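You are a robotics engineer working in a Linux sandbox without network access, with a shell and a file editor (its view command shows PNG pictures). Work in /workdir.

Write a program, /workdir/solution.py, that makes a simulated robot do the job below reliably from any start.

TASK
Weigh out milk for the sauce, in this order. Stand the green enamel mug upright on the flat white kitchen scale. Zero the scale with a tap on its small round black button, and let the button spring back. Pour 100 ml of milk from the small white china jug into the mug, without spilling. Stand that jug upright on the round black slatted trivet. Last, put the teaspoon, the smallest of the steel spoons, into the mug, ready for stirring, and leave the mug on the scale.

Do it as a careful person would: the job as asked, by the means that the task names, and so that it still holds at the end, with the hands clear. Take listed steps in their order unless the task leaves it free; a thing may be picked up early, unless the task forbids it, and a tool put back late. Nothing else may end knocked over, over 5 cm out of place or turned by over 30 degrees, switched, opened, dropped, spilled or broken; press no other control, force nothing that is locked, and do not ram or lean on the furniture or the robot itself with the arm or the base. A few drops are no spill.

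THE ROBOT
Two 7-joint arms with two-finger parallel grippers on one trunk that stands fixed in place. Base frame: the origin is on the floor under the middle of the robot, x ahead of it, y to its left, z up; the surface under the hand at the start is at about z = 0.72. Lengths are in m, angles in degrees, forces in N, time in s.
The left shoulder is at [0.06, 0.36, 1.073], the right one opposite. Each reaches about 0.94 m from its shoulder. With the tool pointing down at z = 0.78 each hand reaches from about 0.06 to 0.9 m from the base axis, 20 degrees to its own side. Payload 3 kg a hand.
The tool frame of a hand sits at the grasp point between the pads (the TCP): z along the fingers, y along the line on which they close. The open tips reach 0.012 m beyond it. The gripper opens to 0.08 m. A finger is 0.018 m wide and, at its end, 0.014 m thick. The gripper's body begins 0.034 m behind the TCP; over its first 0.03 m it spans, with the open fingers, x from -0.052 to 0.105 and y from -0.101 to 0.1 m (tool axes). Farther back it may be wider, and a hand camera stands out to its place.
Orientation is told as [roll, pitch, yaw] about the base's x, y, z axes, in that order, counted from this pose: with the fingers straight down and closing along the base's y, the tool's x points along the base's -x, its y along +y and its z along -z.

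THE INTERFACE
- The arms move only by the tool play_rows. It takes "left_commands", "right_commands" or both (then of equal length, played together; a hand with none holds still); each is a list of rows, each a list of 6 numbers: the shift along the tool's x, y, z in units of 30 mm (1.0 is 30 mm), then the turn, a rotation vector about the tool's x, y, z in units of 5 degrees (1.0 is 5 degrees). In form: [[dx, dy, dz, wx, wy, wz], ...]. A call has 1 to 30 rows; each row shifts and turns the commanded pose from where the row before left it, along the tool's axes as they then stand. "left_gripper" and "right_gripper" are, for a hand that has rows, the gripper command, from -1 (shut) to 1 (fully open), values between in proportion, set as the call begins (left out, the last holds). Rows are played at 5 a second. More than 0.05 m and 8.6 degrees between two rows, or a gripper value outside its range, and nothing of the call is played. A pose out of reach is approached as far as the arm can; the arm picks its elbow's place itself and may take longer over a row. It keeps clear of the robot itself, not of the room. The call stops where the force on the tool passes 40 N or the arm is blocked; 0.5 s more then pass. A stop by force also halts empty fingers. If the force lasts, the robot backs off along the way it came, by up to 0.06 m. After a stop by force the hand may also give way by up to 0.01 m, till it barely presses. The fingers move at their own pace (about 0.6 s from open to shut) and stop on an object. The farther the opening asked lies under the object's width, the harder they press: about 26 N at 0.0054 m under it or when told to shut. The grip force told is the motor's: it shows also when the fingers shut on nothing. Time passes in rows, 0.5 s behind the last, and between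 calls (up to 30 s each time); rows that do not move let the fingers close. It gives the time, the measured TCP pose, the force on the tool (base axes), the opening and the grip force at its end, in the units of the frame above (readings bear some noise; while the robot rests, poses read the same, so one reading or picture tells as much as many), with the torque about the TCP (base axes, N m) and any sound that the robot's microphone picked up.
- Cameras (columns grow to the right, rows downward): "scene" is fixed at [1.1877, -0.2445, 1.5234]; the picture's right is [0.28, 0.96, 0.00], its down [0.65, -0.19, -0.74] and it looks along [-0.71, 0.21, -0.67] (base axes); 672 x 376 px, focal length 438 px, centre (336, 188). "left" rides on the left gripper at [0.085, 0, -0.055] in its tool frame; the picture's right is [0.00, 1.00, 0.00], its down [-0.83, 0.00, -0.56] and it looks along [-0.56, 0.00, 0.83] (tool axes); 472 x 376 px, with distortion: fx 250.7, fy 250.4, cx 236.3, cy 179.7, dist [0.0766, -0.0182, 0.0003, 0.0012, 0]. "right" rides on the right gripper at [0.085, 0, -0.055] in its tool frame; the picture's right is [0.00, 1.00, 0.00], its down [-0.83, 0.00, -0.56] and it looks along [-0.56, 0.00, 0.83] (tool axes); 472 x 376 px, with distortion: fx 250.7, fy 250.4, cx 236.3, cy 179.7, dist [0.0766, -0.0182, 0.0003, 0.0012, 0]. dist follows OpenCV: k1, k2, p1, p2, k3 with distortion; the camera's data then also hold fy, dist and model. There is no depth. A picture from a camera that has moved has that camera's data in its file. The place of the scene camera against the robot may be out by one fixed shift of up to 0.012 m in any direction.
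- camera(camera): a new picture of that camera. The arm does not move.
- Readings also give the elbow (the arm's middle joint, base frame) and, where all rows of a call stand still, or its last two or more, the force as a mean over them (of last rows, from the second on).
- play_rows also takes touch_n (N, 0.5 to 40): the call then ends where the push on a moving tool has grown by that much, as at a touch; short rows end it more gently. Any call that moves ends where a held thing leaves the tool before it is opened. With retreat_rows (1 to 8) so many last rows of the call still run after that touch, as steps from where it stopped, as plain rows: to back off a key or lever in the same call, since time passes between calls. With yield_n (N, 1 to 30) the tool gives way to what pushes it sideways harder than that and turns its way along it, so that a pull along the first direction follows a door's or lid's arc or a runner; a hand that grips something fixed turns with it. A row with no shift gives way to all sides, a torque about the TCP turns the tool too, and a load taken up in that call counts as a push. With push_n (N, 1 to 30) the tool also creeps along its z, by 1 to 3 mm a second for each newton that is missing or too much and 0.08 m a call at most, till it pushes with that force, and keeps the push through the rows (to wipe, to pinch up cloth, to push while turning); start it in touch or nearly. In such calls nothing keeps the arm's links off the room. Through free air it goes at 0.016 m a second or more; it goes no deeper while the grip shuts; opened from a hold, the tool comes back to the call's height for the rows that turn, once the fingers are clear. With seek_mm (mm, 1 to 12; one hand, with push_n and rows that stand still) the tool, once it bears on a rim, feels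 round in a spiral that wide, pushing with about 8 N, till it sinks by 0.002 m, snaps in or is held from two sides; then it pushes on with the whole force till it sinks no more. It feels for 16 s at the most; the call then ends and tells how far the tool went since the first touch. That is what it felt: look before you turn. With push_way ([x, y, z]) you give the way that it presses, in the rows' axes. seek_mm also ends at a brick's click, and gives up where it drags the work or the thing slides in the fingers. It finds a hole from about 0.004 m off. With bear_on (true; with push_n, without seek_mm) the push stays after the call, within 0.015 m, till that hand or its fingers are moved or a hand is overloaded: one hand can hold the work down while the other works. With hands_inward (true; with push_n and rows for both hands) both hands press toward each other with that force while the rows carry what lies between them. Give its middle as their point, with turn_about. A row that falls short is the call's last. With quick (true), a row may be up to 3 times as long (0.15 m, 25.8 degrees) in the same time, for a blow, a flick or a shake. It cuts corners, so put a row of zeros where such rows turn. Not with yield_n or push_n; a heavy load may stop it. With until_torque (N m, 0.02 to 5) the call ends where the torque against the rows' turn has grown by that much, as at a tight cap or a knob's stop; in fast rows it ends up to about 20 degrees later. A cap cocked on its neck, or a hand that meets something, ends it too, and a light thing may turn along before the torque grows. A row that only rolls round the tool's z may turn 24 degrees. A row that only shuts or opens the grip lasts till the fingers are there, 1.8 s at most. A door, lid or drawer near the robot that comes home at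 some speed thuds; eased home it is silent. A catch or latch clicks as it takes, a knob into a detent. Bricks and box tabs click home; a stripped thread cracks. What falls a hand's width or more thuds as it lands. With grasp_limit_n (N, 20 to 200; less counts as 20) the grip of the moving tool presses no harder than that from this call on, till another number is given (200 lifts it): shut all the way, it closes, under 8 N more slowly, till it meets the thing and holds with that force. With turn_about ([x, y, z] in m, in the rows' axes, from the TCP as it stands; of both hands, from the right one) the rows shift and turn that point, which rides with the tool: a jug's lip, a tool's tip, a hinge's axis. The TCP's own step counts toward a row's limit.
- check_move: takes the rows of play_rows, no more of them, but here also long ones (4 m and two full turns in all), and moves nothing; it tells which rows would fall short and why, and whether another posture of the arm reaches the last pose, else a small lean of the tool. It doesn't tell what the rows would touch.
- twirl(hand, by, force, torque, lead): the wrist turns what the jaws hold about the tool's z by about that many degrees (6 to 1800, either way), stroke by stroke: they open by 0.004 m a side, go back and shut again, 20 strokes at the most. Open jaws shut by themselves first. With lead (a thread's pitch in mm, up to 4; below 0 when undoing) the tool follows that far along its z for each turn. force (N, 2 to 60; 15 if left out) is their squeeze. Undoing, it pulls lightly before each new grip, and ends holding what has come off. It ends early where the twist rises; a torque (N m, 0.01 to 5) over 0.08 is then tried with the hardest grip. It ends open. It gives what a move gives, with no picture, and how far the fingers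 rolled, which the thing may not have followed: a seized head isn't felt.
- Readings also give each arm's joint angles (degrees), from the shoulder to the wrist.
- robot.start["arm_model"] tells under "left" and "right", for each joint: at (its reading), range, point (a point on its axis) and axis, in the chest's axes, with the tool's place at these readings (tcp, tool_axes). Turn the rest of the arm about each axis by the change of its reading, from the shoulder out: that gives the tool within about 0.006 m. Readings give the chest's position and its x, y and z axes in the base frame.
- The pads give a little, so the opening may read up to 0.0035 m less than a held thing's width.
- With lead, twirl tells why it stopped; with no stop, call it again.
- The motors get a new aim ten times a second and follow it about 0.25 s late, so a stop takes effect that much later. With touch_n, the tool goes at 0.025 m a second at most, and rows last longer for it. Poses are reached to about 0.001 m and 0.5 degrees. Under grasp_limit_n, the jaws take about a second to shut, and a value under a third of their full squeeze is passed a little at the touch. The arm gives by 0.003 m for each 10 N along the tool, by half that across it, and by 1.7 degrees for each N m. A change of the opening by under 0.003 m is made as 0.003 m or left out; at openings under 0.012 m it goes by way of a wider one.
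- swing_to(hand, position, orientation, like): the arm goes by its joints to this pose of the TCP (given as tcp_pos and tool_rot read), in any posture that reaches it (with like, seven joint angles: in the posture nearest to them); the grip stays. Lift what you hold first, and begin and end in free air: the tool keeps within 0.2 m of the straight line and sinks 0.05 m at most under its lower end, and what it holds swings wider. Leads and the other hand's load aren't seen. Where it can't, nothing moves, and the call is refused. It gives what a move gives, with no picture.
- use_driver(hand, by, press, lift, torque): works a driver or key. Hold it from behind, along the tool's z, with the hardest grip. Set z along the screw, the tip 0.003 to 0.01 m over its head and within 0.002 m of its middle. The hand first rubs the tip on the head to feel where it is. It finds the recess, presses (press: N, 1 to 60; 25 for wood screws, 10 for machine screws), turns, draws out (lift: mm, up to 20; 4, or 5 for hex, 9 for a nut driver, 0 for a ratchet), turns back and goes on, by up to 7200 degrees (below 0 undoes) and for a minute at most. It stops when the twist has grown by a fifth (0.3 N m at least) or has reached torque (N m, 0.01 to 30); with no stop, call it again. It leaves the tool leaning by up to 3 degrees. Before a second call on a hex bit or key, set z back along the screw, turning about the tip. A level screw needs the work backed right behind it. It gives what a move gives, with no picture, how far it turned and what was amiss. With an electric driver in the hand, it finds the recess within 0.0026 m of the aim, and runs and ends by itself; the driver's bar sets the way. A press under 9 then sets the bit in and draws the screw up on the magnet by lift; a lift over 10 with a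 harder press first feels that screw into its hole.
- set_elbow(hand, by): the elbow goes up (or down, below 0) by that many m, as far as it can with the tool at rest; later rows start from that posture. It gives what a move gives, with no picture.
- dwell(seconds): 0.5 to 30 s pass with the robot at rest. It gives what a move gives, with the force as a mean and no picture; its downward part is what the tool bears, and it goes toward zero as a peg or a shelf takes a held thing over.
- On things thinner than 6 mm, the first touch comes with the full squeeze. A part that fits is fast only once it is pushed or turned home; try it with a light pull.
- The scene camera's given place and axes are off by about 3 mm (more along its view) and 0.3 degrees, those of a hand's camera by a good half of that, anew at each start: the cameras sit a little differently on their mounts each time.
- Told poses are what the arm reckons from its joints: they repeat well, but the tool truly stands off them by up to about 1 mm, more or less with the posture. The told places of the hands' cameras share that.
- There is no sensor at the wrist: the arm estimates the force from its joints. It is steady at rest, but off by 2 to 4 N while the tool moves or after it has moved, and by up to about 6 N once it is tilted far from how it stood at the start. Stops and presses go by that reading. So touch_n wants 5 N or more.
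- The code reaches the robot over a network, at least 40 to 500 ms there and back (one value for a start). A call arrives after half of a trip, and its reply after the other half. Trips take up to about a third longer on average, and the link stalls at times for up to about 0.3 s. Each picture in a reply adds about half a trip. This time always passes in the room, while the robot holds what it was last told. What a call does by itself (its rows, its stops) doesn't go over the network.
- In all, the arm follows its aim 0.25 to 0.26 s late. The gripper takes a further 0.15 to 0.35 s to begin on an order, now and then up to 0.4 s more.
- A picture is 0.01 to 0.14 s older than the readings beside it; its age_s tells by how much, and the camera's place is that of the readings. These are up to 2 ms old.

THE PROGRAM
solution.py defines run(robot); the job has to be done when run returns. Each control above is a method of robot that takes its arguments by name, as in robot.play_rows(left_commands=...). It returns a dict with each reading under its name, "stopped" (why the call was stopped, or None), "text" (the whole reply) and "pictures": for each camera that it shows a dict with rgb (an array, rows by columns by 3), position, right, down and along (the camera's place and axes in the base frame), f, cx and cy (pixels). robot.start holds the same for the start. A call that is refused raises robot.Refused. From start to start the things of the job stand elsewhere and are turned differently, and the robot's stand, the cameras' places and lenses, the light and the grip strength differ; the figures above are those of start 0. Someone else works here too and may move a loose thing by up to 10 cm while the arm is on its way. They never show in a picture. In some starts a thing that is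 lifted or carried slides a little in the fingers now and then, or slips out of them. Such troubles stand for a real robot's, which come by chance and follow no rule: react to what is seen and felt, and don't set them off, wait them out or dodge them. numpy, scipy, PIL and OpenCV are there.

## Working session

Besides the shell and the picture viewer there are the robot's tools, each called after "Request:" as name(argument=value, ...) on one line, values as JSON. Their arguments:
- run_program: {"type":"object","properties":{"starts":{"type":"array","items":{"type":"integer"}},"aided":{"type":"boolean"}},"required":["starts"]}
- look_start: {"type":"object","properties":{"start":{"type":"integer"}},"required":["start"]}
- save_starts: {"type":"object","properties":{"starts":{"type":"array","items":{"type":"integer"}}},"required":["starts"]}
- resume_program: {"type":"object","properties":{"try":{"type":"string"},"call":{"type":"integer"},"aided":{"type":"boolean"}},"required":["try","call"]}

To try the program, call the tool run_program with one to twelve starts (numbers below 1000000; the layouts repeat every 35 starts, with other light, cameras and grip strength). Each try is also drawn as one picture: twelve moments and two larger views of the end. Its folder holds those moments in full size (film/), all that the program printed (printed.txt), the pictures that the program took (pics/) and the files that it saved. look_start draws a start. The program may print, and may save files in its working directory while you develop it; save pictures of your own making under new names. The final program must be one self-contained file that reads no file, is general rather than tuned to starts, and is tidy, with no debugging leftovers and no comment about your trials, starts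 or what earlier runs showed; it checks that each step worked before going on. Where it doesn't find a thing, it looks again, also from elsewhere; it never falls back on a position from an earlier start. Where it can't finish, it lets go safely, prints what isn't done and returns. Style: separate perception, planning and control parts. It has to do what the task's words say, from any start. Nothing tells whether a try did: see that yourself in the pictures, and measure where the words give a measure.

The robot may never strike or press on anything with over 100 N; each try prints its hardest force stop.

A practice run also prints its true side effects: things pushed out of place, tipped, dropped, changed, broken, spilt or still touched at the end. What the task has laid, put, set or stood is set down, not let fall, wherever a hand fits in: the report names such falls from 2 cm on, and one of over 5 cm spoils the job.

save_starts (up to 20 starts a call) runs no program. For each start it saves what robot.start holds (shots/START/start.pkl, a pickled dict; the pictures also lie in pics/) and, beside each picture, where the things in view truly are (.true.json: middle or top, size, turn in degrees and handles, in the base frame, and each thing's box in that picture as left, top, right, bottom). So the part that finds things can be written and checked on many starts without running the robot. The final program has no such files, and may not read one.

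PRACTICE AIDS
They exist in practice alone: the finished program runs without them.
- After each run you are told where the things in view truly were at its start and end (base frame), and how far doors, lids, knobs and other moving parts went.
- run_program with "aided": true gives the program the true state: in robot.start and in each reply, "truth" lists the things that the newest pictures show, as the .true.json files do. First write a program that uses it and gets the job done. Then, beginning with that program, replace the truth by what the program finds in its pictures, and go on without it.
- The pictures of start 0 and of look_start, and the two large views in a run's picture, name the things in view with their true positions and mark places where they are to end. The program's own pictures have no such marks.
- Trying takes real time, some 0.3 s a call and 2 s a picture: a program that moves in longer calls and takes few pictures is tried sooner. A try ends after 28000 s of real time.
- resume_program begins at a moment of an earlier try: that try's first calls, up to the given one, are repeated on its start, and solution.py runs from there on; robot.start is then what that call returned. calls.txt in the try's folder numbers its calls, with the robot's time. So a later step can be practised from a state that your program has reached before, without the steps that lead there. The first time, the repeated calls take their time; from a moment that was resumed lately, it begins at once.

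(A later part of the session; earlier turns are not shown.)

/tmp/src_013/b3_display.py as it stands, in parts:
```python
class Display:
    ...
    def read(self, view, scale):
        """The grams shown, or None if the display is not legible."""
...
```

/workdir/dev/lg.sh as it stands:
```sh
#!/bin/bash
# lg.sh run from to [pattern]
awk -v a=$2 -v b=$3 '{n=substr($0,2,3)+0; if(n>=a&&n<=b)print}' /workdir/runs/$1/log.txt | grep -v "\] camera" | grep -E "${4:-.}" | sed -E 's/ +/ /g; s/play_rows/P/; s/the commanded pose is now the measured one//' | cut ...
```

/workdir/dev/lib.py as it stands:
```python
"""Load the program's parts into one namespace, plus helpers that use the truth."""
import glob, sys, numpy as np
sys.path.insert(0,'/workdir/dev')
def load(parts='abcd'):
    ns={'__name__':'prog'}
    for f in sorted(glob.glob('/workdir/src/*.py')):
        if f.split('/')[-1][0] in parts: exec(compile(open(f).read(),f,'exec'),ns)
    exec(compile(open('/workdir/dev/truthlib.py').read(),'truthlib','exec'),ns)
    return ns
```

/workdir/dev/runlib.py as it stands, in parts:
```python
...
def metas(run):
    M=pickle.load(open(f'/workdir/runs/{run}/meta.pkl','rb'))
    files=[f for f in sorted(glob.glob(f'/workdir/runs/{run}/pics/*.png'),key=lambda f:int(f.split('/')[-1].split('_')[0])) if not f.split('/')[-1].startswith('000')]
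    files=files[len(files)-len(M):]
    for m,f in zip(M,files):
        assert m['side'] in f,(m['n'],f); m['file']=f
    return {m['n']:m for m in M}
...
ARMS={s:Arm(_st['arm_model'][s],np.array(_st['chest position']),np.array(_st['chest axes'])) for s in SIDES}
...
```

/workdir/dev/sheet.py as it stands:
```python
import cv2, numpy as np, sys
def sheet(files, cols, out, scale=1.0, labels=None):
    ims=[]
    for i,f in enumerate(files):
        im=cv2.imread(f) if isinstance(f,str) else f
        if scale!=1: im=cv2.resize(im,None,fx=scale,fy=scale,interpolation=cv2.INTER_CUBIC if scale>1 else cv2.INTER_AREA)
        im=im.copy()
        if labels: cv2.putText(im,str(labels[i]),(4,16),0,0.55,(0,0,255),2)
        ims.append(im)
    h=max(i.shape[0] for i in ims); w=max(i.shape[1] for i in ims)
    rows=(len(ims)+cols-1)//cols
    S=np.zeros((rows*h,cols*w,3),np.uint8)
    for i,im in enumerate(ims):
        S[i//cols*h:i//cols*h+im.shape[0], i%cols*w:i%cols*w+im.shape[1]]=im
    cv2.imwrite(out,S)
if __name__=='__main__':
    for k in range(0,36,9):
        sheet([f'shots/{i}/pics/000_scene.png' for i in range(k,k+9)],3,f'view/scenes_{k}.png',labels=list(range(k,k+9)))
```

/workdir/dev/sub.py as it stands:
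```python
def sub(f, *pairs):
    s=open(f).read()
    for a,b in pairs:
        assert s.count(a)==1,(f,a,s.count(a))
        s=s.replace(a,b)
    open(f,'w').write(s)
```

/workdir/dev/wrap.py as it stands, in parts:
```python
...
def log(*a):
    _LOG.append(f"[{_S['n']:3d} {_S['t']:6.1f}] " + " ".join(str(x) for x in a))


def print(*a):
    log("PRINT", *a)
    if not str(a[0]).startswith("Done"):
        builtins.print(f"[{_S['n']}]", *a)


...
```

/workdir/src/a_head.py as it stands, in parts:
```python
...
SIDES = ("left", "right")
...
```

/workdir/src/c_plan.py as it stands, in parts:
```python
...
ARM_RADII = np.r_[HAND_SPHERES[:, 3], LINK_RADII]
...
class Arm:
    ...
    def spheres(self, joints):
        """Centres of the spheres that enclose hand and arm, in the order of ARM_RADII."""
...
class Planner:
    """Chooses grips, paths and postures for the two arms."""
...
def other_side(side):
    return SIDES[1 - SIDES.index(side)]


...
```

```bash
cd /workdir; W=330 dev/lg.sh 014_start52 203 232; echo; W=330 dev/lg.sh 014_start52 276 281; echo; W=330 dev/lg.sh 014_start41 240 266
```

```text
[203 343.3] HOLD spoon 0.6 [ 0.0041 -0. 0.0149 -0. -20. 180. ] err [0.2 0.8 1.1] [ 0.3 0.1 -0. ] tilt 2
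[204 346.6] P left 12 {} -> [0.3786, 0.4158, 0.8296, -0.3, -20.1, 173.1] w 0.0053 g 26.5 F [0.1, 1.4, -1.1] q [-12, 3, 3, 157, -9, 40, -188] 
[205 346.6] HOLD spoon 0.53 [ 0.0041 -0. 0.0149 -0. -20. 180. ] err [0.5 0.4 0.8] [ 0.3 0.1 -0. ] tilt 2
[206 348.6] P left 17 {} -> [0.3643, 0.3347, 0.83, -0.2, -20.2, 174.6] w 0.0 g 20.1 F [2.3, 2.0, -0.3] q [-5, 1, 10, 159, -1, 40, -180] STOP stopped in row 7 (left hand): the held thing left the tool; 
[206 348.6] move short [ 0.0602 0.3347 0.0701 -0.2 -0.2 -5.4 ]
[207 350.2] dwell right 0 {'seconds': 1.0} -> [0.3602, -0.4498, 1.1301, 20.2, 13.9, 0.1] w 0.0799 g 0.1 F [-1.2, 0.0, -0.5] q [-7, -32, -15, 139, 7, 92, -17] 
[209 352.2] P left 4 {'left_gripper': -0.32200000000000006} -> [0.3643, 0.3348, 0.8301, -0.1, -20.2, 174.7] w 0.0271 g 0.0 F [2.5, 1.9, -0.1] q [-5, 1, 10, 159, -1, 40, -180] 
[210 355.2] P left 12 {} -> [0.3767, 0.333, 0.9286, -0.1, -20.2, 174.7] w 0.0271 g 0.0 F [0.8, 1.7, -1.0] q [-4, -15, 9, 156, 2, 59, -182] 
[210 355.2] PRINT Trying again: the spoon slipped out.
[211 357.4] P left 8 {} -> [0.4389, 0.3282, 0.9996, -0.1, -20.3, 174.7] w 0.0271 g 0.1 F [-0.6, 1.3, 0.0] q [-3, -12, 8, 140, 1, 72, -182] 
[212 362.4] swing_to left 0 {} -> [0.4387, 0.3286, 1.0, 0.1, 24.2, -4.5] w 0.0271 g 0.1 F [1.4, 1.7, 0.2] q [8, -9, -3, 137, 0, 76, 1] 
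[212 362.4] PLAN left 0.3 of 6 [ 12. -9. -7. 137. -1. 76. 1.]
[213 364.0] P left 5 {'left_gripper': 1.0} -> [0.3636, 0.3356, 0.9306, 0.1, 24.3, -4.6] w 0.0801 g 0.1 F [1.9, 0.9, 1.6] q [11, -14, -7, 155, -2, 64, 2] 
[214 364.0] SEE spoon 0.68 [ 0.358 0.3622 0.72 0. -0. -8.0241] err [ 1. -0.8 3. ] [0. 0. 1.] tilt 13
[215 367.3] P left 8 {} -> [0.44, 0.329, 1.0002, 0.1, 24.4, -4.6] w 0.0801 g 0.2 F [-0.3, 1.9, -0.1] q [11, -9, -6, 137, -1, 76, 1] 
[216 369.9] swing_to left 0 {} -> [0.6174, 0.0887, 0.9999, -0.1, 24.4, -26.1] w 0.0801 g 0.0 F [-0.7, 1.3, -0.3] q [-14, 48, 60, 78, -33, 99, 20] 
[216 369.9] PLAN left 0.3 of 12 [-15. 49. 61. 79. -34. 100. 21.]
[217 371.5] P left 5 {'left_gripper': 1.0} -> [0.6176, 0.0883, 0.9012, 0.0, 24.1, -26.2] w 0.0801 g 0.1 F [0.6, 0.4, 1.9] q [-14, 54, 56, 84, -38, 90, 22] 
[218 371.5] SEE scale 0.87 [ 0.6259 0.0943 0.72 0. -0. 0.021 ] err [ 0.9 -0.7 0. ] [0. 0. 0.] tilt 0
[218 371.5] SEE mug 0.54 [ 0.6376 0.0912 0.738 0. -0. 116.3458] err [-0.7 0.4 0. ] [ 0. 0. -0.7] tilt 0
[218 371.5] READ None
[219 373.9] P left 7 {} -> [0.6173, 0.0878, 1.0003, -0.1, 24.1, -26.2] w 0.0801 g 0.0 F [2.1, 1.6, 0.0] q [-14, 48, 60, 78, -33, 99, 20] 
[220 375.3] swing_to left 0 {} -> [0.6186, 0.0988, 1.0004, 0.0, 24.0, 19.0] w 0.0801 g 0.1 F [-0.6, 1.8, -0.9] q [-14, 34, 43, 90, -5, 81, 48] 
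[220 375.3] PLAN left 0.9 of 8 [-14. 34. 43. 90. -5. 81. 48.]
[221 376.9] P left 5 {'left_gripper': 1.0} -> [0.6172, 0.0986, 0.9009, 0.2, 24.2, 18.8] w 0.0801 g 0.0 F [1.5, 0.4, 0.1] q [-11, 40, 39, 95, -8, 71, 47] 
[222 376.9] SEE scale 0.88 [ 0.6253 0.0946 0.72 0. -0. 0.0705] err [ 0.3 -0.4 0. ] [0. 0. 0.1] tilt 0
[222 376.9] SEE mug 0.53 [ 0.6371 0.0914 0.738 0. -0. 116.202 ] err [-1.2 0.7 0. ] [ 0. 0. -0.8] tilt 0
[222 376.9] READ None
[223 379.3] P left 7 {} -> [0.6171, 0.0989, 1.0, 0.2, 24.5, 18.9] w 0.0801 g 0.1 F [0.6, 0.0, -2.0] q [-14, 34, 43, 90, -5, 82, 48] 
[224 381.5] swing_to left 0 {} -> [0.6098, 0.0815, 1.0007, -0.2, 24.3, -71.2] w 0.0801 g 0.2 F [-1.1, 1.7, 2.3] q [-16, 49, 69, 86, -52, 100, -14] 
[224 381.5] PLAN left 0.9 of 8 [-18. 52. 72. 86. -55. 102. -13.]
[225 383.0] P left 5 {'left_gripper': 1.0} -> [0.6101, 0.0818, 0.901, 0.2, 24.1, -70.8] w 0.0801 g 0.0 F [0.2, 1.2, 1.8] q [-15, 55, 63, 91, -57, 92, -10] 
[226 383.0] SEE scale 0.94 [ 0.6257 0.0943 0.72 0. -0. 0.0603] err [ 0.7 -0.7 0. ] [0. 0. 0.1] tilt 0
[226 383.0] SEE mug 0.56 [ 0.6377 0.0912 0.738 0. -0. 116.3722] err [-0.5 0.5 0. ] [ 0. 0. -0.6] tilt 0
[226 383.0] READ 102
[227 386.6] P left 7 {} -> [0.6095, 0.0818, 0.9992, 0.2, 24.0, -70.8] w 0.0801 g 0.0 F [-0.6, 1.2, 0.6] q [-16, 48, 68, 87, -52, 99, -14] 
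[228 389.7] swing_to left 0 {} -> [0.3596, 0.45, 1.13, -20.0, 13.9, 0.1] w 0.0801 g 0.1 F [1.4, 0.2, -1.1] q [-7, -32, -15, 139, 7, 92, -17] 
[229 389.7] swing_to REFUSED it found no way there; nothing moved
[230 389.7] swing_to REFUSED it found no way there; nothing moved
[231 389.7] swing_to REFUSED it found no way there; nothing moved
[232 389.7] swing_to REFUSED it found no way there; nothing moved

[276 415.0] swing_to REFUSED it found no way there; nothing moved
[277 415.0] swing_to REFUSED it found no way there; nothing moved
[278 420.0] swing_to right 0 {} -> [0.2985, 0.3404, 0.9993, 0.2, 20.0, 172.1] w 0.0799 g 0.1 F [-0.6, -1.2, -2.2] q [42, 51, 55, 73, -60, 81, -73] 
[278 420.0] PLAN right 6.5 of 35 [ -0.05 0. 0.015 0. 20. 180. ] [ 40. 52. 57. 73. -62. 82. -72.]
[279 422.4] P right 7 {'right_gripper': -0.24880952380952392} -> [0.3011, 0.348, 0.9564, 0.1, 20.1, 172.1] w 0.0301 g 0.0 F [-0.2, -0.3, -0.1] q [35, 69, 76, 71, -84, 91, -69] 
[279 422.4] move short [-0.0072 -0.0212 0.1215 0.1 0.1 0.1241]
[280 422.4] SEE spoon 0.81 [ 0.3583 0.362 0.72 0. -0. -8.092 ] err [ 1.3 -1. 3. ] [0. 0. 0.9] tilt 13
[280 422.4] PRINT Trying again: the hand did not get to the spoon.
[281 424.1] P right 5 {} -> [0.2985, 0.3408, 0.9996, 0.0, 20.2, 172.1] w 0.0301 g 0.0 F [-1.1, -0.7, -1.1] q [34, 65, 77, 72, -81, 94, -70] 

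[240 470.4] P left 7 {} -> [0.3128, 0.5861, 0.7946, 0.0, -20.2, -119.4] w 0.0269 g 28.9 F [-1.0, -3.2, -0.5] q [-11, 13, -30, 152, 22, 37, -181] 
[241 470.4] HOLD spoon 0.59 [ 0.0377 0. 0.0144 -0. -24.8196 -180. ] err [ 5.9 11.3 1.2] [ 0. -4.6 0.6] tilt 12
[242 474.8] P left 18 {} -> [0.3337, 0.3372, 0.7891, 0.1, -23.1, -179.9] w 0.0 g 22.9 F [-1.4, -1.6, 1.6] q [12, 7, -7, 162, 5, 34, -180] STOP stopped in row 18 (left hand): the held thing left the tool; 
[242 474.8] move short [ 0.0155 0.2486 0.0294 0.1 2.6344 60.1 ]
[243 476.5] dwell right 0 {'seconds': 1.0} -> [0.3599, -0.4499, 1.1299, 20.0, 14.2, -0.1] w 0.0799 g 0.1 F [-1.1, 0.5, -0.7] q [-7, -32, -15, 138, 7, 92, -17] 
[245 478.6] P left 4 {'left_gripper': 0.2649999999999999} -> [0.3336, 0.3372, 0.7891, 0.1, -23.0, -179.8] w 0.0503 g 0.1 F [-1.0, -1.0, 1.1] q [12, 7, -7, 162, 5, 34, -180] 
[246 481.6] P left 12 {} -> [0.3472, 0.337, 0.887, 0.1, -23.0, -179.8] w 0.0503 g 0.0 F [-1.8, -3.5, -1.3] q [11, -11, -8, 160, 0, 54, -176] 
[246 481.6] PRINT Trying again: the spoon slipped out.
[247 484.4] P left 10 {} -> [0.4385, 0.3303, 1.0007, 0.1, -23.1, -179.8] w 0.0503 g 0.2 F [-3.2, -2.5, 0.4] q [12, -10, -8, 138, 0, 75, -176] 
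[248 487.2] swing_to left 0 {} -> [0.4132, 0.3358, 1.0388, -36.9, 6.4, -94.0] w 0.0503 g 0.1 F [-3.0, -4.4, 1.0] q [-50, -13, 54, 130, 3, 94, -93] 
[249 490.6] swing_to left 0 {} -> [0.4387, 0.3234, 0.9999, -0.1, 24.2, -5.6] w 0.0503 g 0.0 F [-1.2, -1.4, -1.1] q [-104, 24, 113, 136, -18, 79, 17] 
[249 490.6] PLAN left 3.3 of 3 [-107. 21. 116. 137. -16. 79. 15.]
[250 492.5] P left 6 {'left_gripper': 1.0} -> [0.3005, 0.3366, 0.9308, -0.1, 24.1, -5.5] w 0.0799 g 0.0 F [0.7, -4.1, -0.5] q [-124, 43, 124, 164, -31, 74, 28] 
[251 492.5] SEE spoon 0.64 [ 0.2785 0.3248 0.72 0. -0. -1.9584] err [-0.5 1.8 3. ] [0. 0. 3.] tilt 176
[252 496.4] P left 10 {} -> [0.4389, 0.3232, 1.0007, -0.1, 24.3, -5.6] w 0.0799 g 0.1 F [-3.8, -3.5, 1.1] q [-105, 23, 114, 136, -17, 79, 17] 
[253 499.9] swing_to left 0 {} -> [0.6173, 0.1918, 1.0001, 0.0, 24.1, -16.7] w 0.0799 g 0.0 F [-1.3, -2.6, 2.3] q [-14, 30, 38, 92, -15, 89, 11] 
[253 499.9] PLAN left 0.3 of 12 [-14. 30. 38. 92. -15. 89. 10.]
[254 501.5] P left 5 {'left_gripper': 1.0} -> [0.6169, 0.1916, 0.901, 0.0, 24.3, -16.8] w 0.0799 g 0.0 F [-2.4, -3.7, 2.9] q [-12, 37, 34, 96, -18, 78, 12] 
[255 501.5] SEE scale 0.88 [ 0.6248 0.196 0.72 0. -0. 0.1977] err [-0.2 1. 0. ] [0. 0. 0.2] tilt 0
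[255 501.5] SEE mug 0.59 [ 0.6327 0.1964 0.738 0. -0. 120.8764] err [-1.8 1. 0. ] [ 0. 0. -1.1] tilt 0
[255 501.5] READ None
[256 504.1] P left 7 {} -> [0.6168, 0.1922, 1.0001, 0.0, 24.3, -16.7] w 0.0799 g 0.1 F [-2.0, -3.3, 0.9] q [-13, 29, 36, 92, -14, 89, 10] 
[257 505.6] swing_to left 0 {} -> [0.6162, 0.2018, 0.9999, 0.0, 24.1, 28.5] w 0.0799 g 0.2 F [-2.5, -2.0, 3.4] q [-6, 21, 19, 101, 9, 78, 38] 
[257 505.6] PLAN left 0.9 of 8 [ -6. 21. 19. 100. 9. 78. 38.]
[258 507.3] P left 5 {'left_gripper': 1.0} -> [0.6161, 0.2019, 0.9012, 0.0, 24.1, 28.2] w 0.0799 g 0.0 F [-0.9, -2.5, 4.3] q [-4, 29, 18, 105, 8, 67, 36] 
[259 507.3] SEE scale 0.9 [ 0.6248 0.1959 0.72 0. -0. 0.2247] err [-0.2 0.9 0. ] [0. 0. 0.2] tilt 0
[259 507.3] SEE mug 0.6 [ 0.6328 0.1964 0.738 0. -0. 120.9688] err [-1.7 0.9 0. ] [ 0. 0. -1.] tilt 0
[259 507.3] READ 102
[260 511.0] P left 7 {} -> [0.6165, 0.202, 1.0, 0.0, 24.1, 28.2] w 0.0799 g 0.0 F [-1.0, -2.4, 2.8] q [-5, 21, 18, 101, 9, 78, 38] 
[261 513.3] swing_to left 0 {} -> [0.36, 0.4505, 1.1301, -20.0, 13.9, 0.2] w 0.0799 g 0.1 F [-1.0, -2.0, 2.3] q [-8, -32, -14, 139, 7, 92, -17] 
[262 516.2] swing_to right 0 {} -> [0.2303, 0.3266, 0.9995, -0.1, 10.0, 177.9] w 0.0799 g 0.0 F [-0.4, -0.4, 0.2] q [44, 40, 46, 84, -40, 70, -80] 
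[262 516.2] PLAN right 4.6 of 37 [ -0.048 0. 0.014 0. 10. 180. ] [ 44. 40. 47. 84. -41. 70. -80.]
[263 519.1] P right 7 {'right_gripper': -0.24880952380952392} -> [0.2305, 0.3266, 0.9542, -0.1, 10.0, 177.8] w 0.03 g 0.0 F [-0.8, -0.2, -0.4] q [29, 72, 84, 83, -81, 90, -67] 
[263 519.1] move short [ 0.0001 0.0002 0.1203 -0.1 0. -0.2416]
[264 519.1] SEE spoon 0.65 [ 0.2735 0.3232 0.72 0. -0. -4.681 ] err [-5.5 0.2 3. ] [0. 0. 0.3] tilt 176
[264 519.1] PRINT Trying again: the hand did not get to the spoon.
[265 522.1] P right 5 {} -> [0.2305, 0.3265, 1.0005, -0.1, 10.0, 177.8] w 0.03 g 0.2 F [-1.9, -1.2, -1.1] q [29, 70, 87, 81, -79, 94, -68] 
[266 525.8] swing_to right 0 {} -> [0.3594, -0.4505, 1.1302, 20.1, 14.0, -0.3] w 0.03 g 0.1 F [-0.8, 1.2, -1.1] q [-7, -32, -15, 139, 7, 92, -17] 
```

View /workdir/runs/014_start52/film.png

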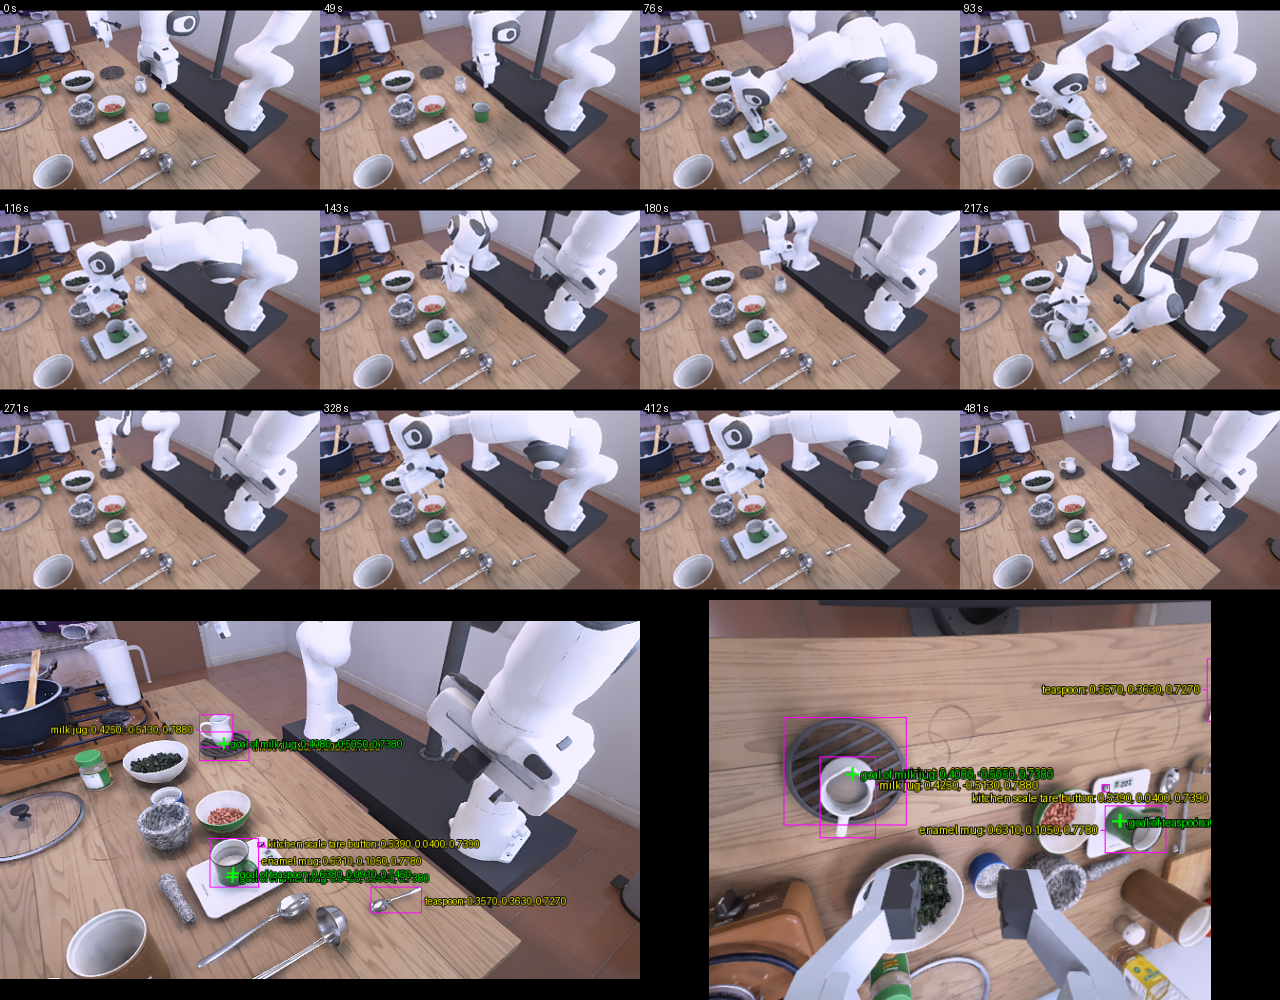

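```bash
cd /workdir; sed -n 225,232p runs/014_start52/calls.txt | cut -c1-400; sed -n 278,281p runs/014_start52/calls.txt | cut -c1-400; cat dev/runlib.py; cat dev/t_state.py
```

```text
225 383.0 s play_rows
226 383.1 s camera
227 386.6 s play_rows
228 389.7 s swing_to
229 394.9 s swing_to
230 396.5 s play_rows
231 396.5 s camera
232 398.9 s play_rows
import pickle, sys, cv2, glob
from lib import load
_main=__name__=='__main__'; ns=load('abcd'); globals().update(ns)
from sheet import sheet
np.set_printoptions(precision=4,suppress=True,linewidth=220)
def metas(run):
    M=pickle.load(open(f'/workdir/runs/{run}/meta.pkl','rb'))
    files=[f for f in sorted(glob.glob(f'/workdir/runs/{run}/pics/*.png'),key=lambda f:int(f.split('/')[-1].split('_')[0])) if not f.split('/')[-1].startswith('000')]
    files=files[len(files)-len(M):]
    for m,f in zip(M,files):
        assert m['side'] in f,(m['n'],f); m['file']=f
    return {m['n']:m for m in M}
def rview(run,m):
    rgb=cv2.imread(m['file'])[...,::-1]
    return View(dict(m['pic'],rgb=rgb),m['pose'],m['width'],offset_of(run,m['side']))
import functools
@functools.cache
def offset_of(run,side):
    m=next(m for m in metas(run).values() if m['side']==side and m['width']>0.0795)
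    first=glob.glob(f'/workdir/runs/{run}/pics/000_{side}.png')[0]
    return camera_offset(dict(m['pic'],rgb=cv2.imread(m['file'])[...,::-1]),m['pose'],dict(rgb=cv2.imread(first)[...,::-1]))
def label(im,t):
    im=np.ascontiguousarray(im); cv2.putText(im,str(t),(4,16),0,0.55,(0,0,255),2); return im
def warp(view,scale,res=0.0003):
    u,v=np.meshgrid(np.arange(-0.036,0.036,res),np.arange(-0.016,0.016,res))
    return view.sample(view.rgb,to_world(scale,SCALE_DISPLAY+np.dstack([-v,-u,0*u])))[...,::-1].astype(np.uint8)
if _main:
    ims=[]
    for a in sys.argv[2:]:
        run,nums=a.split(':'); M=metas(run)
        for n in nums.split(','):
            kinds=n.lstrip('0123456789'); n=int(n[:len(n)-len(kinds)]); m=M[n]; v=rview(run,m); th=[]
            if 'h' in kinds and m['load']: th.append((m['load'][1],compose(m['pose'],invert(m['load'][3]))))
            for c,k in zip('mjsct',('mug','jug','spoon','scale','trivet')):
                if c in kinds: th.append((k,m['things'][k]))
            ims.append(label(drawn(v,th,1) if kinds else v.rgb[...,::-1].astype(np.uint8),f'{run[-7:]} {n}'))
    sheet(ims,int(sys.argv[1]),'/workdir/view/a.png')

import re
def states_from_log(run):
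    out={}; cur={}
    for l in open(f'/workdir/runs/{run}/log.txt'):
        m=re.match(r'\[ *(\d+) +[\d.]+\] (play_rows|swing_to) (left|right) .*-> (\[[^\]]*\]).* q (\[[^\]]*\])',l)
        if m: cur[m[3]]=(np.array(eval(m[4])),np.radians(eval(m[5])))
        m=re.match(r'\[ *(\d+) ',l)
        if m: out[int(m[1])]=dict(cur)
    return out
_st=pickle.load(open('/workdir/shots/0/start.pkl','rb'))
ARMS={s:Arm(_st['arm_model'][s],np.array(_st['chest position']),np.array(_st['chest axes'])) for s in SIDES}
def masked(run,m,S):
    v=rview(run,m); o=other_side(m['side']); S=S[m['n']]
    v.hide({m['load'][1]:compose(S[m['load'][0]][0],invert(m['load'][3]))} if m['load'] else {},
           zip(ARMS[o].spheres(S[o][1][None])[0],ARM_RADII) if o in S else ())
    return v

def scene_at(run,n):
    """Planner and Scene as they stood at call n (carver from the survey's pictures)."""
    M=metas(run); ks=list(M); first=next(k for k in ks if len(M[k]['things'])==5)
    sc=Scene(); sc.missing=[]
    sc.carver=Carver([rview(run,M[k]) for k in ks if k<first],M[first]['things'])
    sc.things.update(M[min(k for k in ks if k>=n)]['things'] if n<=ks[-1] else M[ks[-1]]['things'])
    return Planner(_st),sc,M
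def show_relief(r,paths=(),name='/workdir/view/a.png'):
    im=cv2.applyColorMap(np.clip((r.heights-TABLE)*2200,0,255).astype(np.uint8),cv2.COLORMAP_VIRIDIS); im[~r.clear&(r.heights<=TABLE)]=90
    im=cv2.resize(im,None,fx=3,fy=3,interpolation=cv2.INTER_NEAREST)
    for p in paths:
        for q in p:
            i,j=Relief.cells(q); cv2.circle(im,(int(j*3),int(i*3)),3,(0,0,255),-1)
    im=np.ascontiguousarray(im[::-1,::-1])
    return im
from runlib import *
import time
run,n,kind=sys.argv[1],int(sys.argv[2]),sys.argv[3]
P,sc,M=scene_at(run,n); th=sc.things
if len(sys.argv)>4: th[kind]=make_pose(eval(sys.argv[4])[:3],yaw=eval(sys.argv[4])[3])
print({k:v.round(3)[[0,1,2,5]] for k,v in th.items()})
goals={'mug':lambda s,h:mug_goals(th['scale'],P.shoulders),'jug':lambda s,h:pour_goals(th['mug'],h,P.arms[s].shoulder),'spoon':lambda s,h:spoon_goals(th['mug'],h)}[kind]
r=sc.relief(without=kind)
on=lambda pose:P.hauls(kind,pose,GRIPS[kind][0](pose,r),goals,r)
def d(ps): return [(p.side,round(p.cost,1),p.choice.hand.round(3).tolist()) for p in ps[:2]]
t=time.time(); ps=on(th[kind]); print('direct',len(ps),d(ps),round(time.time()-t,1))
t=time.time(); st=P.stopovers(on,th[kind],r); print('stops',[(g.poses[-1][[0,1,5]].round(2).tolist(),round(float(g.cost),1)) for g in st],round(time.time()-t,1))
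p2=P.hauls(kind,th[kind],GRIPS[kind][1](th[kind],r),lambda *_:st,r); print('detours',len(p2),d(p2))
paths=[np.array([compose(h,invert(p.choice.hand)) for h in p.path[3:14]]) for p in ps[:1]+p2[:1]]
for p in paths: print((p[:,2]-TABLE).round(3))
cv2.imwrite('/workdir/view/a.png',show_relief(r,paths))
```

```bash
cd /workdir/dev; cat > t_block.py <<'E'
from runlib import *
qs={'left':[], 'right':[]}
for f in glob.glob('/workdir/runs/01[0-4]*/log.txt'):
    L=open(f).read().splitlines()
    for i,l in enumerate(L):
        m=re.match(r'\[ *(\d+) +[\d.]+\] (play_rows|swing_to) (left|right) .*-> (\[[^\]]*\]).* q (\[[^\]]*\])(.*)',l)
        if m:
            short=i+1<len(L) and 'move short' in L[i+1] and 'STOP' not in l
            qs[m[3]].append((np.radians(eval(m[5])),short,f.split('/')[-2],m[1],eval(m[4])))
P=Planner(_st) if False else None
for s in SIDES:
    Q=np.array([q[0] for q in qs[s]]); c=ARMS[s].spheres(Q); o=ARMS[other_side(s)].shoulder
    post=(np.hypot(c[...,0],c[...,1])-ARM_RADII).min(1)
    col=(np.sqrt((c[...,0]-o[0])**2+(c[...,1]-o[1])**2+np.maximum(0,c[...,2]-o[2])**2)-ARM_RADII).min(1)
    sh=np.array([q[1] for q in qs[s]])
    print(s,len(Q),'ok post',np.sort(post[~sh])[:12].round(3),'ok col',np.sort(col[~sh])[:12].round(3))
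    for i in np.flatnonzero(sh): print('  short',qs[s][i][2:],np.degrees(Q[i]).round(),'post',post[i].round(3),'col',col[i].round(3),'wrist',c[i,-8].round(2),'elbow',c[i,-2].round(2))
    for i in np.argsort(post)[:6]: print('  lowpost',sh[i],qs[s][i][2:],post[i].round(3),c[i,-8].round(2),c[i,-2].round(2))
    for i in np.argsort(col)[:6]: print('  lowcol',sh[i],qs[s][i][2:],col[i].round(3),c[i,-8].round(2),c[i,-2].round(2))
E
python t_block.py 2>&1 | cut -c1-230
```

```text
left 3055 ok post [0.074 0.08  0.09  0.097 0.097 0.101 0.102 0.105 0.106 0.107 0.107 0.11 ] ok col [0.155 0.161 0.165 0.166 0.167 0.171 0.191 0.192 0.196 0.202 0.202 0.205]
  short ('012_start9', '180', [0.3909, -0.3386, 0.9162, 0.0, 0.0, -139.6]) [ 44.  58.  38.  60. -33.  71. -62.] post 0.188 col 0.205 wrist [ 0.37 -0.26  1.13] elbow [0.24 0.11 1.19]
  short ('012_start9', '182', [0.3907, -0.3385, 0.9159, 0.0, 0.0, -139.7]) [ 44.  58.  38.  60. -33.  71. -62.] post 0.188 col 0.205 wrist [ 0.37 -0.26  1.13] elbow [0.24 0.11 1.19]
  short ('012_start9', '183', [0.3907, -0.3385, 0.9159, 0.0, 0.0, -139.7]) [ 44.  58.  38.  60. -33.  71. -62.] post 0.188 col 0.205 wrist [ 0.37 -0.26  1.13] elbow [0.24 0.11 1.19]
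  short ('012_start9', '184', [0.3907, -0.3385, 0.9159, 0.0, 0.0, -139.7]) [ 44.  58.  38.  60. -33.  71. -62.] post 0.188 col 0.205 wrist [ 0.37 -0.26  1.13] elbow [0.24 0.11 1.19]
  short ('013_start60', '189', [0.3051, -0.3183, 1.1134, -10.0, -2.6, -158.9]) [ 58.  59.  46.  26. -35. 112. -82.] post 0.104 col 0.202 wrist [ 0.3  -0.27  1.33] elbow [0.17 0.07 1.19]
  short ('013_start60', '191', [0.3044, -0.3178, 1.1225, -9.3, -2.7, -158.9]) [ 58.  58.  45.  24. -34. 112. -82.] post 0.105 col 0.221 wrist [ 0.31 -0.26  1.35] elbow [0.17 0.08 1.19]
  lowpost False ('014_start68', '188', [0.4353, 0.4202, 1.0005, 0.0, 10.3, 116.6]) 0.074 [0.37 0.38 1.21] [0.08 0.13 1.31]
  lowpost False ('014_start68', '200', [0.5428, 0.3213, 0.8946, 0.1, -16.9, 92.3]) 0.08 [0.46 0.22 1.08] [0.13 0.09 1.24]
  lowpost False ('013_start52', '340', [0.2589, -0.0993, 1.131, -0.2, 19.9, -176.5]) 0.09 [ 0.21 -0.02  1.33] [0.23 0.37 1.35]
  lowpost False ('013_start60', '221', [0.3038, 0.1239, 0.7345, -0.1, 19.8, 60.1]) 0.097 [0.28 0.13 0.96] [0.1  0.14 1.31]
  lowpost False ('013_start60', '222', [0.3038, 0.1239, 0.7345, -0.1, 19.8, 60.1]) 0.097 [0.28 0.13 0.96] [0.1  0.14 1.31]
  lowpost False ('013_start52', '339', [0.2594, -0.099, 1.0012, -0.2, 19.9, -176.5]) 0.101 [ 0.22 -0.02  1.21] [0.23 0.34 1.35]
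  lowcol False ('013_start60', '182', [0.3143, -0.3361, 0.8247, 0.0, -0.2, -159.9]) 0.155 [ 0.31 -0.25  1.03] [0.26 0.12 1.16]
  lowcol False ('013_start60', '177', [0.3143, -0.336, 0.8495, 0.1, -0.3, -159.9]) 0.161 [ 0.31 -0.25  1.06] [0.26 0.12 1.17]
  lowcol False ('013_start60', '181', [0.3144, -0.336, 0.8247, 0.0, -0.2, -159.9]) 0.165 [ 0.32 -0.25  1.03] [0.27 0.12 1.16]
  lowcol False ('013_start60', '180', [0.3138, -0.3359, 0.8364, 0.1, -0.3, -159.9]) 0.166 [ 0.32 -0.25  1.04] [0.26 0.12 1.17]
  lowcol False ('013_start60', '175', [0.3147, -0.3362, 0.9264, 0.0, -0.3, -159.9]) 0.167 [ 0.31 -0.25  1.14] [0.25 0.13 1.21]
  lowcol False ('013_start60', '183', [0.3148, -0.3359, 0.9249, 0.1, -0.2, -159.9]) 0.171 [ 0.32 -0.25  1.13] [0.25 0.13 1.21]
right 1368 ok post [0.067 0.069 0.105 0.109 0.109 0.114 0.114 0.117 0.117 0.132 0.134 0.134] ok col [0.083 0.095 0.095 0.097 0.1   0.1   0.116 0.125 0.13  0.131 0.131 0.131]
  short ('014_start41', '263', [0.2305, 0.3266, 0.9542, -0.1, 10.0, 177.8]) [ 29.  72.  84.  83. -81.  90. -67.] post 0.195 col 0.09 wrist [0.22 0.25 1.17] elbow [ 0.29 -0.14  1.16]
  short ('014_start41', '277', [0.2257, 0.3268, 0.9669, 0.2, 10.0, 175.4]) [ 31.  63.  76.  83. -70.  85. -66.] post 0.182 col 0.085 wrist [0.22 0.25 1.18] elbow [ 0.27 -0.14  1.2 ]
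  short ('014_start41', '291', [0.2255, 0.3276, 0.9673, -0.2, 9.9, 174.9]) [ 31.  63.  76.  83. -70.  84. -66.] post 0.182 col 0.085 wrist [0.22 0.25 1.18] elbow [ 0.27 -0.14  1.2 ]
  short ('014_start52', '279', [0.3011, 0.348, 0.9564, 0.1, 20.1, 172.1]) [ 35.  69.  76.  71. -84.  91. -69.] post 0.196 col 0.125 wrist [0.25 0.27 1.16] elbow [ 0.26 -0.12  1.17]
  short ('014_start52', '311', [0.3015, 0.3479, 0.9558, -0.1, 19.9, 171.8]) [ 36.  65.  70.  72. -78.  88. -69.] post 0.191 col 0.123 wrist [0.25 0.27 1.16] elbow [ 0.26 -0.12  1.18]
  short ('011_start24', '44', [0.5414, 0.1419, 0.7778, -18.1, 9.9, 60.3]) [ 18.  66.  48.  78. -68.  74.  20.] post 0.275 col 0.371 wrist [0.49 0.12 1.  ] elbow [ 0.34 -0.21  1.15]
  short ('011_start24', '45', [0.5439, 0.141, 0.8526, -18.0, 13.7, 60.0]) [ 18.  61.  51.  76. -63.  83.  16.] post 0.273 col 0.365 wrist [0.49 0.13 1.07] elbow [ 0.33 -0.21  1.18]
  short ('011_start24', '56', [0.5417, 0.1423, 0.778, -18.2, 10.1, 60.6]) [ 18.  66.  48.  78. -68.  74.  20.] post 0.275 col 0.371 wrist [0.49 0.12 1.  ] elbow [ 0.34 -0.21  1.15]
  short ('011_start24', '57', [0.5449, 0.14, 0.8522, -18.1, 13.8, 60.1]) [ 17.  61.  51.  76. -63.  83.  16.] post 0.275 col 0.376 wrist [0.5  0.13 1.07] elbow [ 0.33 -0.21  1.18]
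  lowpost False ('011_start24', '133', [0.2795, 0.1318, 0.9997, -0.2, 54.2, -165.3]) 0.067 [0.16 0.03 1.16] [ 0.07 -0.28  1.39]
  lowpost False ('011_start24', '130', [0.2787, 0.1327, 1.0, -0.1, 54.2, -165.2]) 0.069 [0.16 0.03 1.16] [ 0.08 -0.28  1.39]
  lowpost False ('014_start60', '288', [0.2753, 0.0441, 0.9999, 0.1, 20.0, 119.9]) 0.105 [0.22 0.02 1.22] [ 0.09 -0.3   1.39]
  lowpost False ('014_start60', '291', [0.2746, 0.044, 0.7703, -0.3, 20.1, 119.6]) 0.109 [0.23 0.03 0.99] [ 0.14 -0.16  1.32]
  lowpost False ('014_start60', '289', [0.2751, 0.0438, 0.8351, 0.2, 20.0, 119.8]) 0.109 [0.23 0.02 1.05] [ 0.13 -0.21  1.35]
  lowpost False ('014_start60', '296', [0.2751, 0.0446, 0.7559, -0.3, 20.0, 119.6]) 0.114 [0.24 0.02 0.97] [ 0.15 -0.16  1.31]
  lowcol False ('014_start41', '290', [0.2262, 0.3269, 1.0, -0.2, 9.9, 174.9]) 0.083 [0.2  0.24 1.2 ] [ 0.19 -0.14  1.28]
  lowcol True ('014_start41', '291', [0.2255, 0.3276, 0.9673, -0.2, 9.9, 174.9]) 0.085 [0.22 0.25 1.18] [ 0.27 -0.14  1.2 ]
  lowcol True ('014_start41', '277', [0.2257, 0.3268, 0.9669, 0.2, 10.0, 175.4]) 0.085 [0.22 0.25 1.18] [ 0.27 -0.14  1.2 ]
  lowcol True ('014_start41', '263', [0.2305, 0.3266, 0.9542, -0.1, 10.0, 177.8]) 0.09 [0.22 0.25 1.17] [ 0.29 -0.14  1.16]
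  lowcol False ('014_start41', '293', [0.2262, 0.3278, 0.9998, -0.2, 9.9, 174.9]) 0.095 [0.22 0.25 1.21] [ 0.26 -0.15  1.21]
  lowcol False ('014_start41', '279', [0.2249, 0.3264, 1.0, 0.1, 10.0, 175.4]) 0.095 [0.22 0.25 1.21] [ 0.26 -0.15  1.21]
```

```bash
cd /workdir; W=250 dev/lg.sh 014_start40 183 192; W=250 dev/lg.sh 014_start40 255 268; cd dev; sed -i 's/^def offset_of(run,side):/def offset_of(run,side):/' runlib.py; python - <<'E'
from sub import sub
sub("runlib.py",("""    m=next(m for m in metas(run).values() if m['side']==side and m['width']>0.0795)
""","""    m=next(m for m in metas(run).values() if m['side']==side and m['width']>0.0795)
"""))
E
python runlib.py 3 014_start40:186s,188s,258s,260s,263h,265h
```

```text
[183 341.9] P left 7 {} -> [0.6175, 0.1507, 0.9998, 0.0, 24.3, 23.4] w 0.0801 g 0.0 F [0.6, -0.6, -0.8] q [-11, 26, 31, 96, 3, 79, 42] 
[184 344.3] swing_to left 0 {} -> [0.4659, 0.4205, 1.0001, -8.2, 30.0, 87.4] w 0.0801 g 0.1 F [0.3, -0.1, 1.6] q [-10, -16, -9, 148, 35, 56, 48] 
[184 344.3] PLAN left 16.4 of 21 [ -0.052 0. 0.017 -8. 30. 180. ] [-10. -16. -9. 148. 35. 56. 48.]
[185 346.4] P left 7 {'left_gripper': -0.24880952380952392} -> [0.4651, 0.42, 0.8377, -8.0, 30.2, 86.6] w 0.0304 g 0.1 F [-1.2, -0.8, 1.9] q [-7, 9, -8, 148, 56, 40, 24] 
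[186 346.4] SEE spoon 0.92 [ 0.462 0.3699 0.72 0. -0. -92.8702] err [0. 0.9 0. ] [0. 0. 0.1] tilt 0
[187 348.7] P left 6 {'left_gripper': -0.24880952380952392} -> [0.4639, 0.4214, 0.773, -8.0, 30.2, 86.6] w 0.0304 g 0.0 F [-0.6, 0.6, 4.0] q [-9, 21, -5, 144, 67, 36, 13] 
[188 348.7] SEE spoon 0.93 [ 0.462 0.37 0.72 0. -0. -93.0073] err [0. 1. 0.] [ 0. 0. -0.] tilt 0
[189 351.7] P left 10 {'touch_n': 8} -> [0.4641, 0.422, 0.7384, -7.8, 30.0, 87.0] w 0.0306 g 0.2 F [-0.9, 0.7, 4.0] q [-10, 27, -4, 141, 71, 35, 8] 
[190 353.6] P left 4 {'left_gripper': -1.0} -> [0.4638, 0.4221, 0.7375, -7.8, 30.0, 87.0] w 0.0 g 18.5 F [-0.7, -0.5, 2.5] q [-10, 27, -4, 141, 72, 35, 8] 
[191 355.5] P left 4 {'left_gripper': -0.24880952380952392} -> [0.4645, 0.4221, 0.7385, -7.8, 30.0, 87.0] w 0.0295 g 0.0 F [2.3, -0.3, 4.1] q [-10, 27, -4, 141, 71, 35, 8] 
[192 358.6] P left 12 {} -> [0.4599, 0.4389, 0.8329, -7.8, 30.0, 87.0] w 0.0299 g 0.1 F [-0.3, 0.5, 0.2] q [-9, 10, -9, 148, 55, 41, 22] 
[192 358.6] PRINT Trying again: the fingers missed the spoon.
[255 574.8] P left 7 {} -> [0.6181, 0.1512, 0.9998, -0.5, 24.3, 22.8] w 0.0801 g 0.1 F [-0.6, -0.7, 1.2] q [-10, 26, 31, 96, 4, 79, 42] 
[256 577.4] swing_to left 0 {} -> [0.4593, 0.3261, 0.9997, -7.9, 10.1, 82.7] w 0.0801 g 0.0 F [-1.7, 0.7, 1.4] q [6, -23, -5, 156, 14, 41, 76] 
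[256 577.4] PLAN left 13.9 of 41 [ 0.044 0. 0.018 -8. 10. 180. ] [ 6. -23. -5. 156. 14. 41. 76.]
[257 579.5] P left 7 {'left_gripper': 0.2649999999999999} -> [0.4606, 0.3266, 0.8382, -7.9, 10.1, 82.6] w 0.051 g 0.2 F [-0.2, -0.2, 1.8] q [14, 5, -6, 157, 46, 14, 47] 
[258 579.5] SEE spoon 0.7 [ 0.4653 0.3685 0.72 0. -0. -97.373 ] err [ 0.3 -0.5 1. ] [ 0. 0. -0.4] tilt 5
[259 582.9] P left 6 {'left_gripper': 0.2649999999999999} -> [0.4602, 0.3256, 0.7728, -7.9, 10.1, 82.6] w 0.051 g 0.1 F [-0.6, -0.8, 1.8] q [8, 19, 3, 149, 72, 9, 24] 
[260 582.9] SEE spoon 0.69 [ 0.4651 0.3685 0.72 0. -0. -97.3477] err [ 0.1 -0.5 1. ] [ 0. 0. -0.3] tilt 5
[261 587.3] P left 10 {'touch_n': 8} -> [0.4611, 0.3261, 0.739, -7.8, 10.1, 82.7] w 0.051 g 0.1 F [-1.1, 0.6, 1.3] q [5, 27, 7, 144, 84, 6, 12] STOP stopped in row 10 (left hand): the force on the tool changed by as much as was asked; the commanded p
[261 587.3] move short [0.0017 0.0011 0.0014 0.2 0.1 0.0477]
[262 589.4] P left 4 {'left_gripper': -1.0} -> [0.4621, 0.3259, 0.7424, -8.5, 9.9, 82.4] w 0.0051 g 27.1 F [0.2, -1.0, 7.5] q [5, 26, 7, 144, 85, 6, 10] 
[263 589.4] HOLD spoon 0.1 [ 0.0464 -0.0001 0.0191 -8.0518 -11.8975 -176.9315] err [ 1.7 -7.9 -5.5] [ 1.7 -21.7 -13. ] tilt 45
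[264 591.5] P left 5 {} -> [0.4587, 0.3251, 0.7571, -8.1, 9.9, 82.7] w 0.0046 g 26.9 F [-1.4, 1.0, -0.2] q [6, 23, 6, 147, 79, 7, 17] 
[265 591.5] HOLD spoon 0.21 [ 0.0383 -0.0016 0.0284 -8.1957 -15.9618 -176.3339] err [ 0.5 -21.6 -13.1] [ 1.7 -25.8 -12.3] tilt 49
[266 595.8] P left 15 {} -> [0.4594, 0.3248, 0.858, -8.1, 9.9, 82.7] w 0.0046 g 27.4 F [0.1, -0.6, -0.4] q [14, 1, -7, 158, 38, 16, 54] 
[267 595.8] HOLD spoon 0.17 [ 0.0336 -0.0017 0.0281 -8.165 -15.1965 -176.4481] err [ -0.6 -24.4 -10.6] [ 1.6 -25. -12.2] tilt 49
[268 602.7] P left 29 {} -> [0.2562, -0.0001, 0.7601, -7.7, 9.8, 0.3] w 0.0046 g 26.9 F [-0.3, 0.5, 2.1] q [50, 22, 14, 149, 44, 10, 19] 
```

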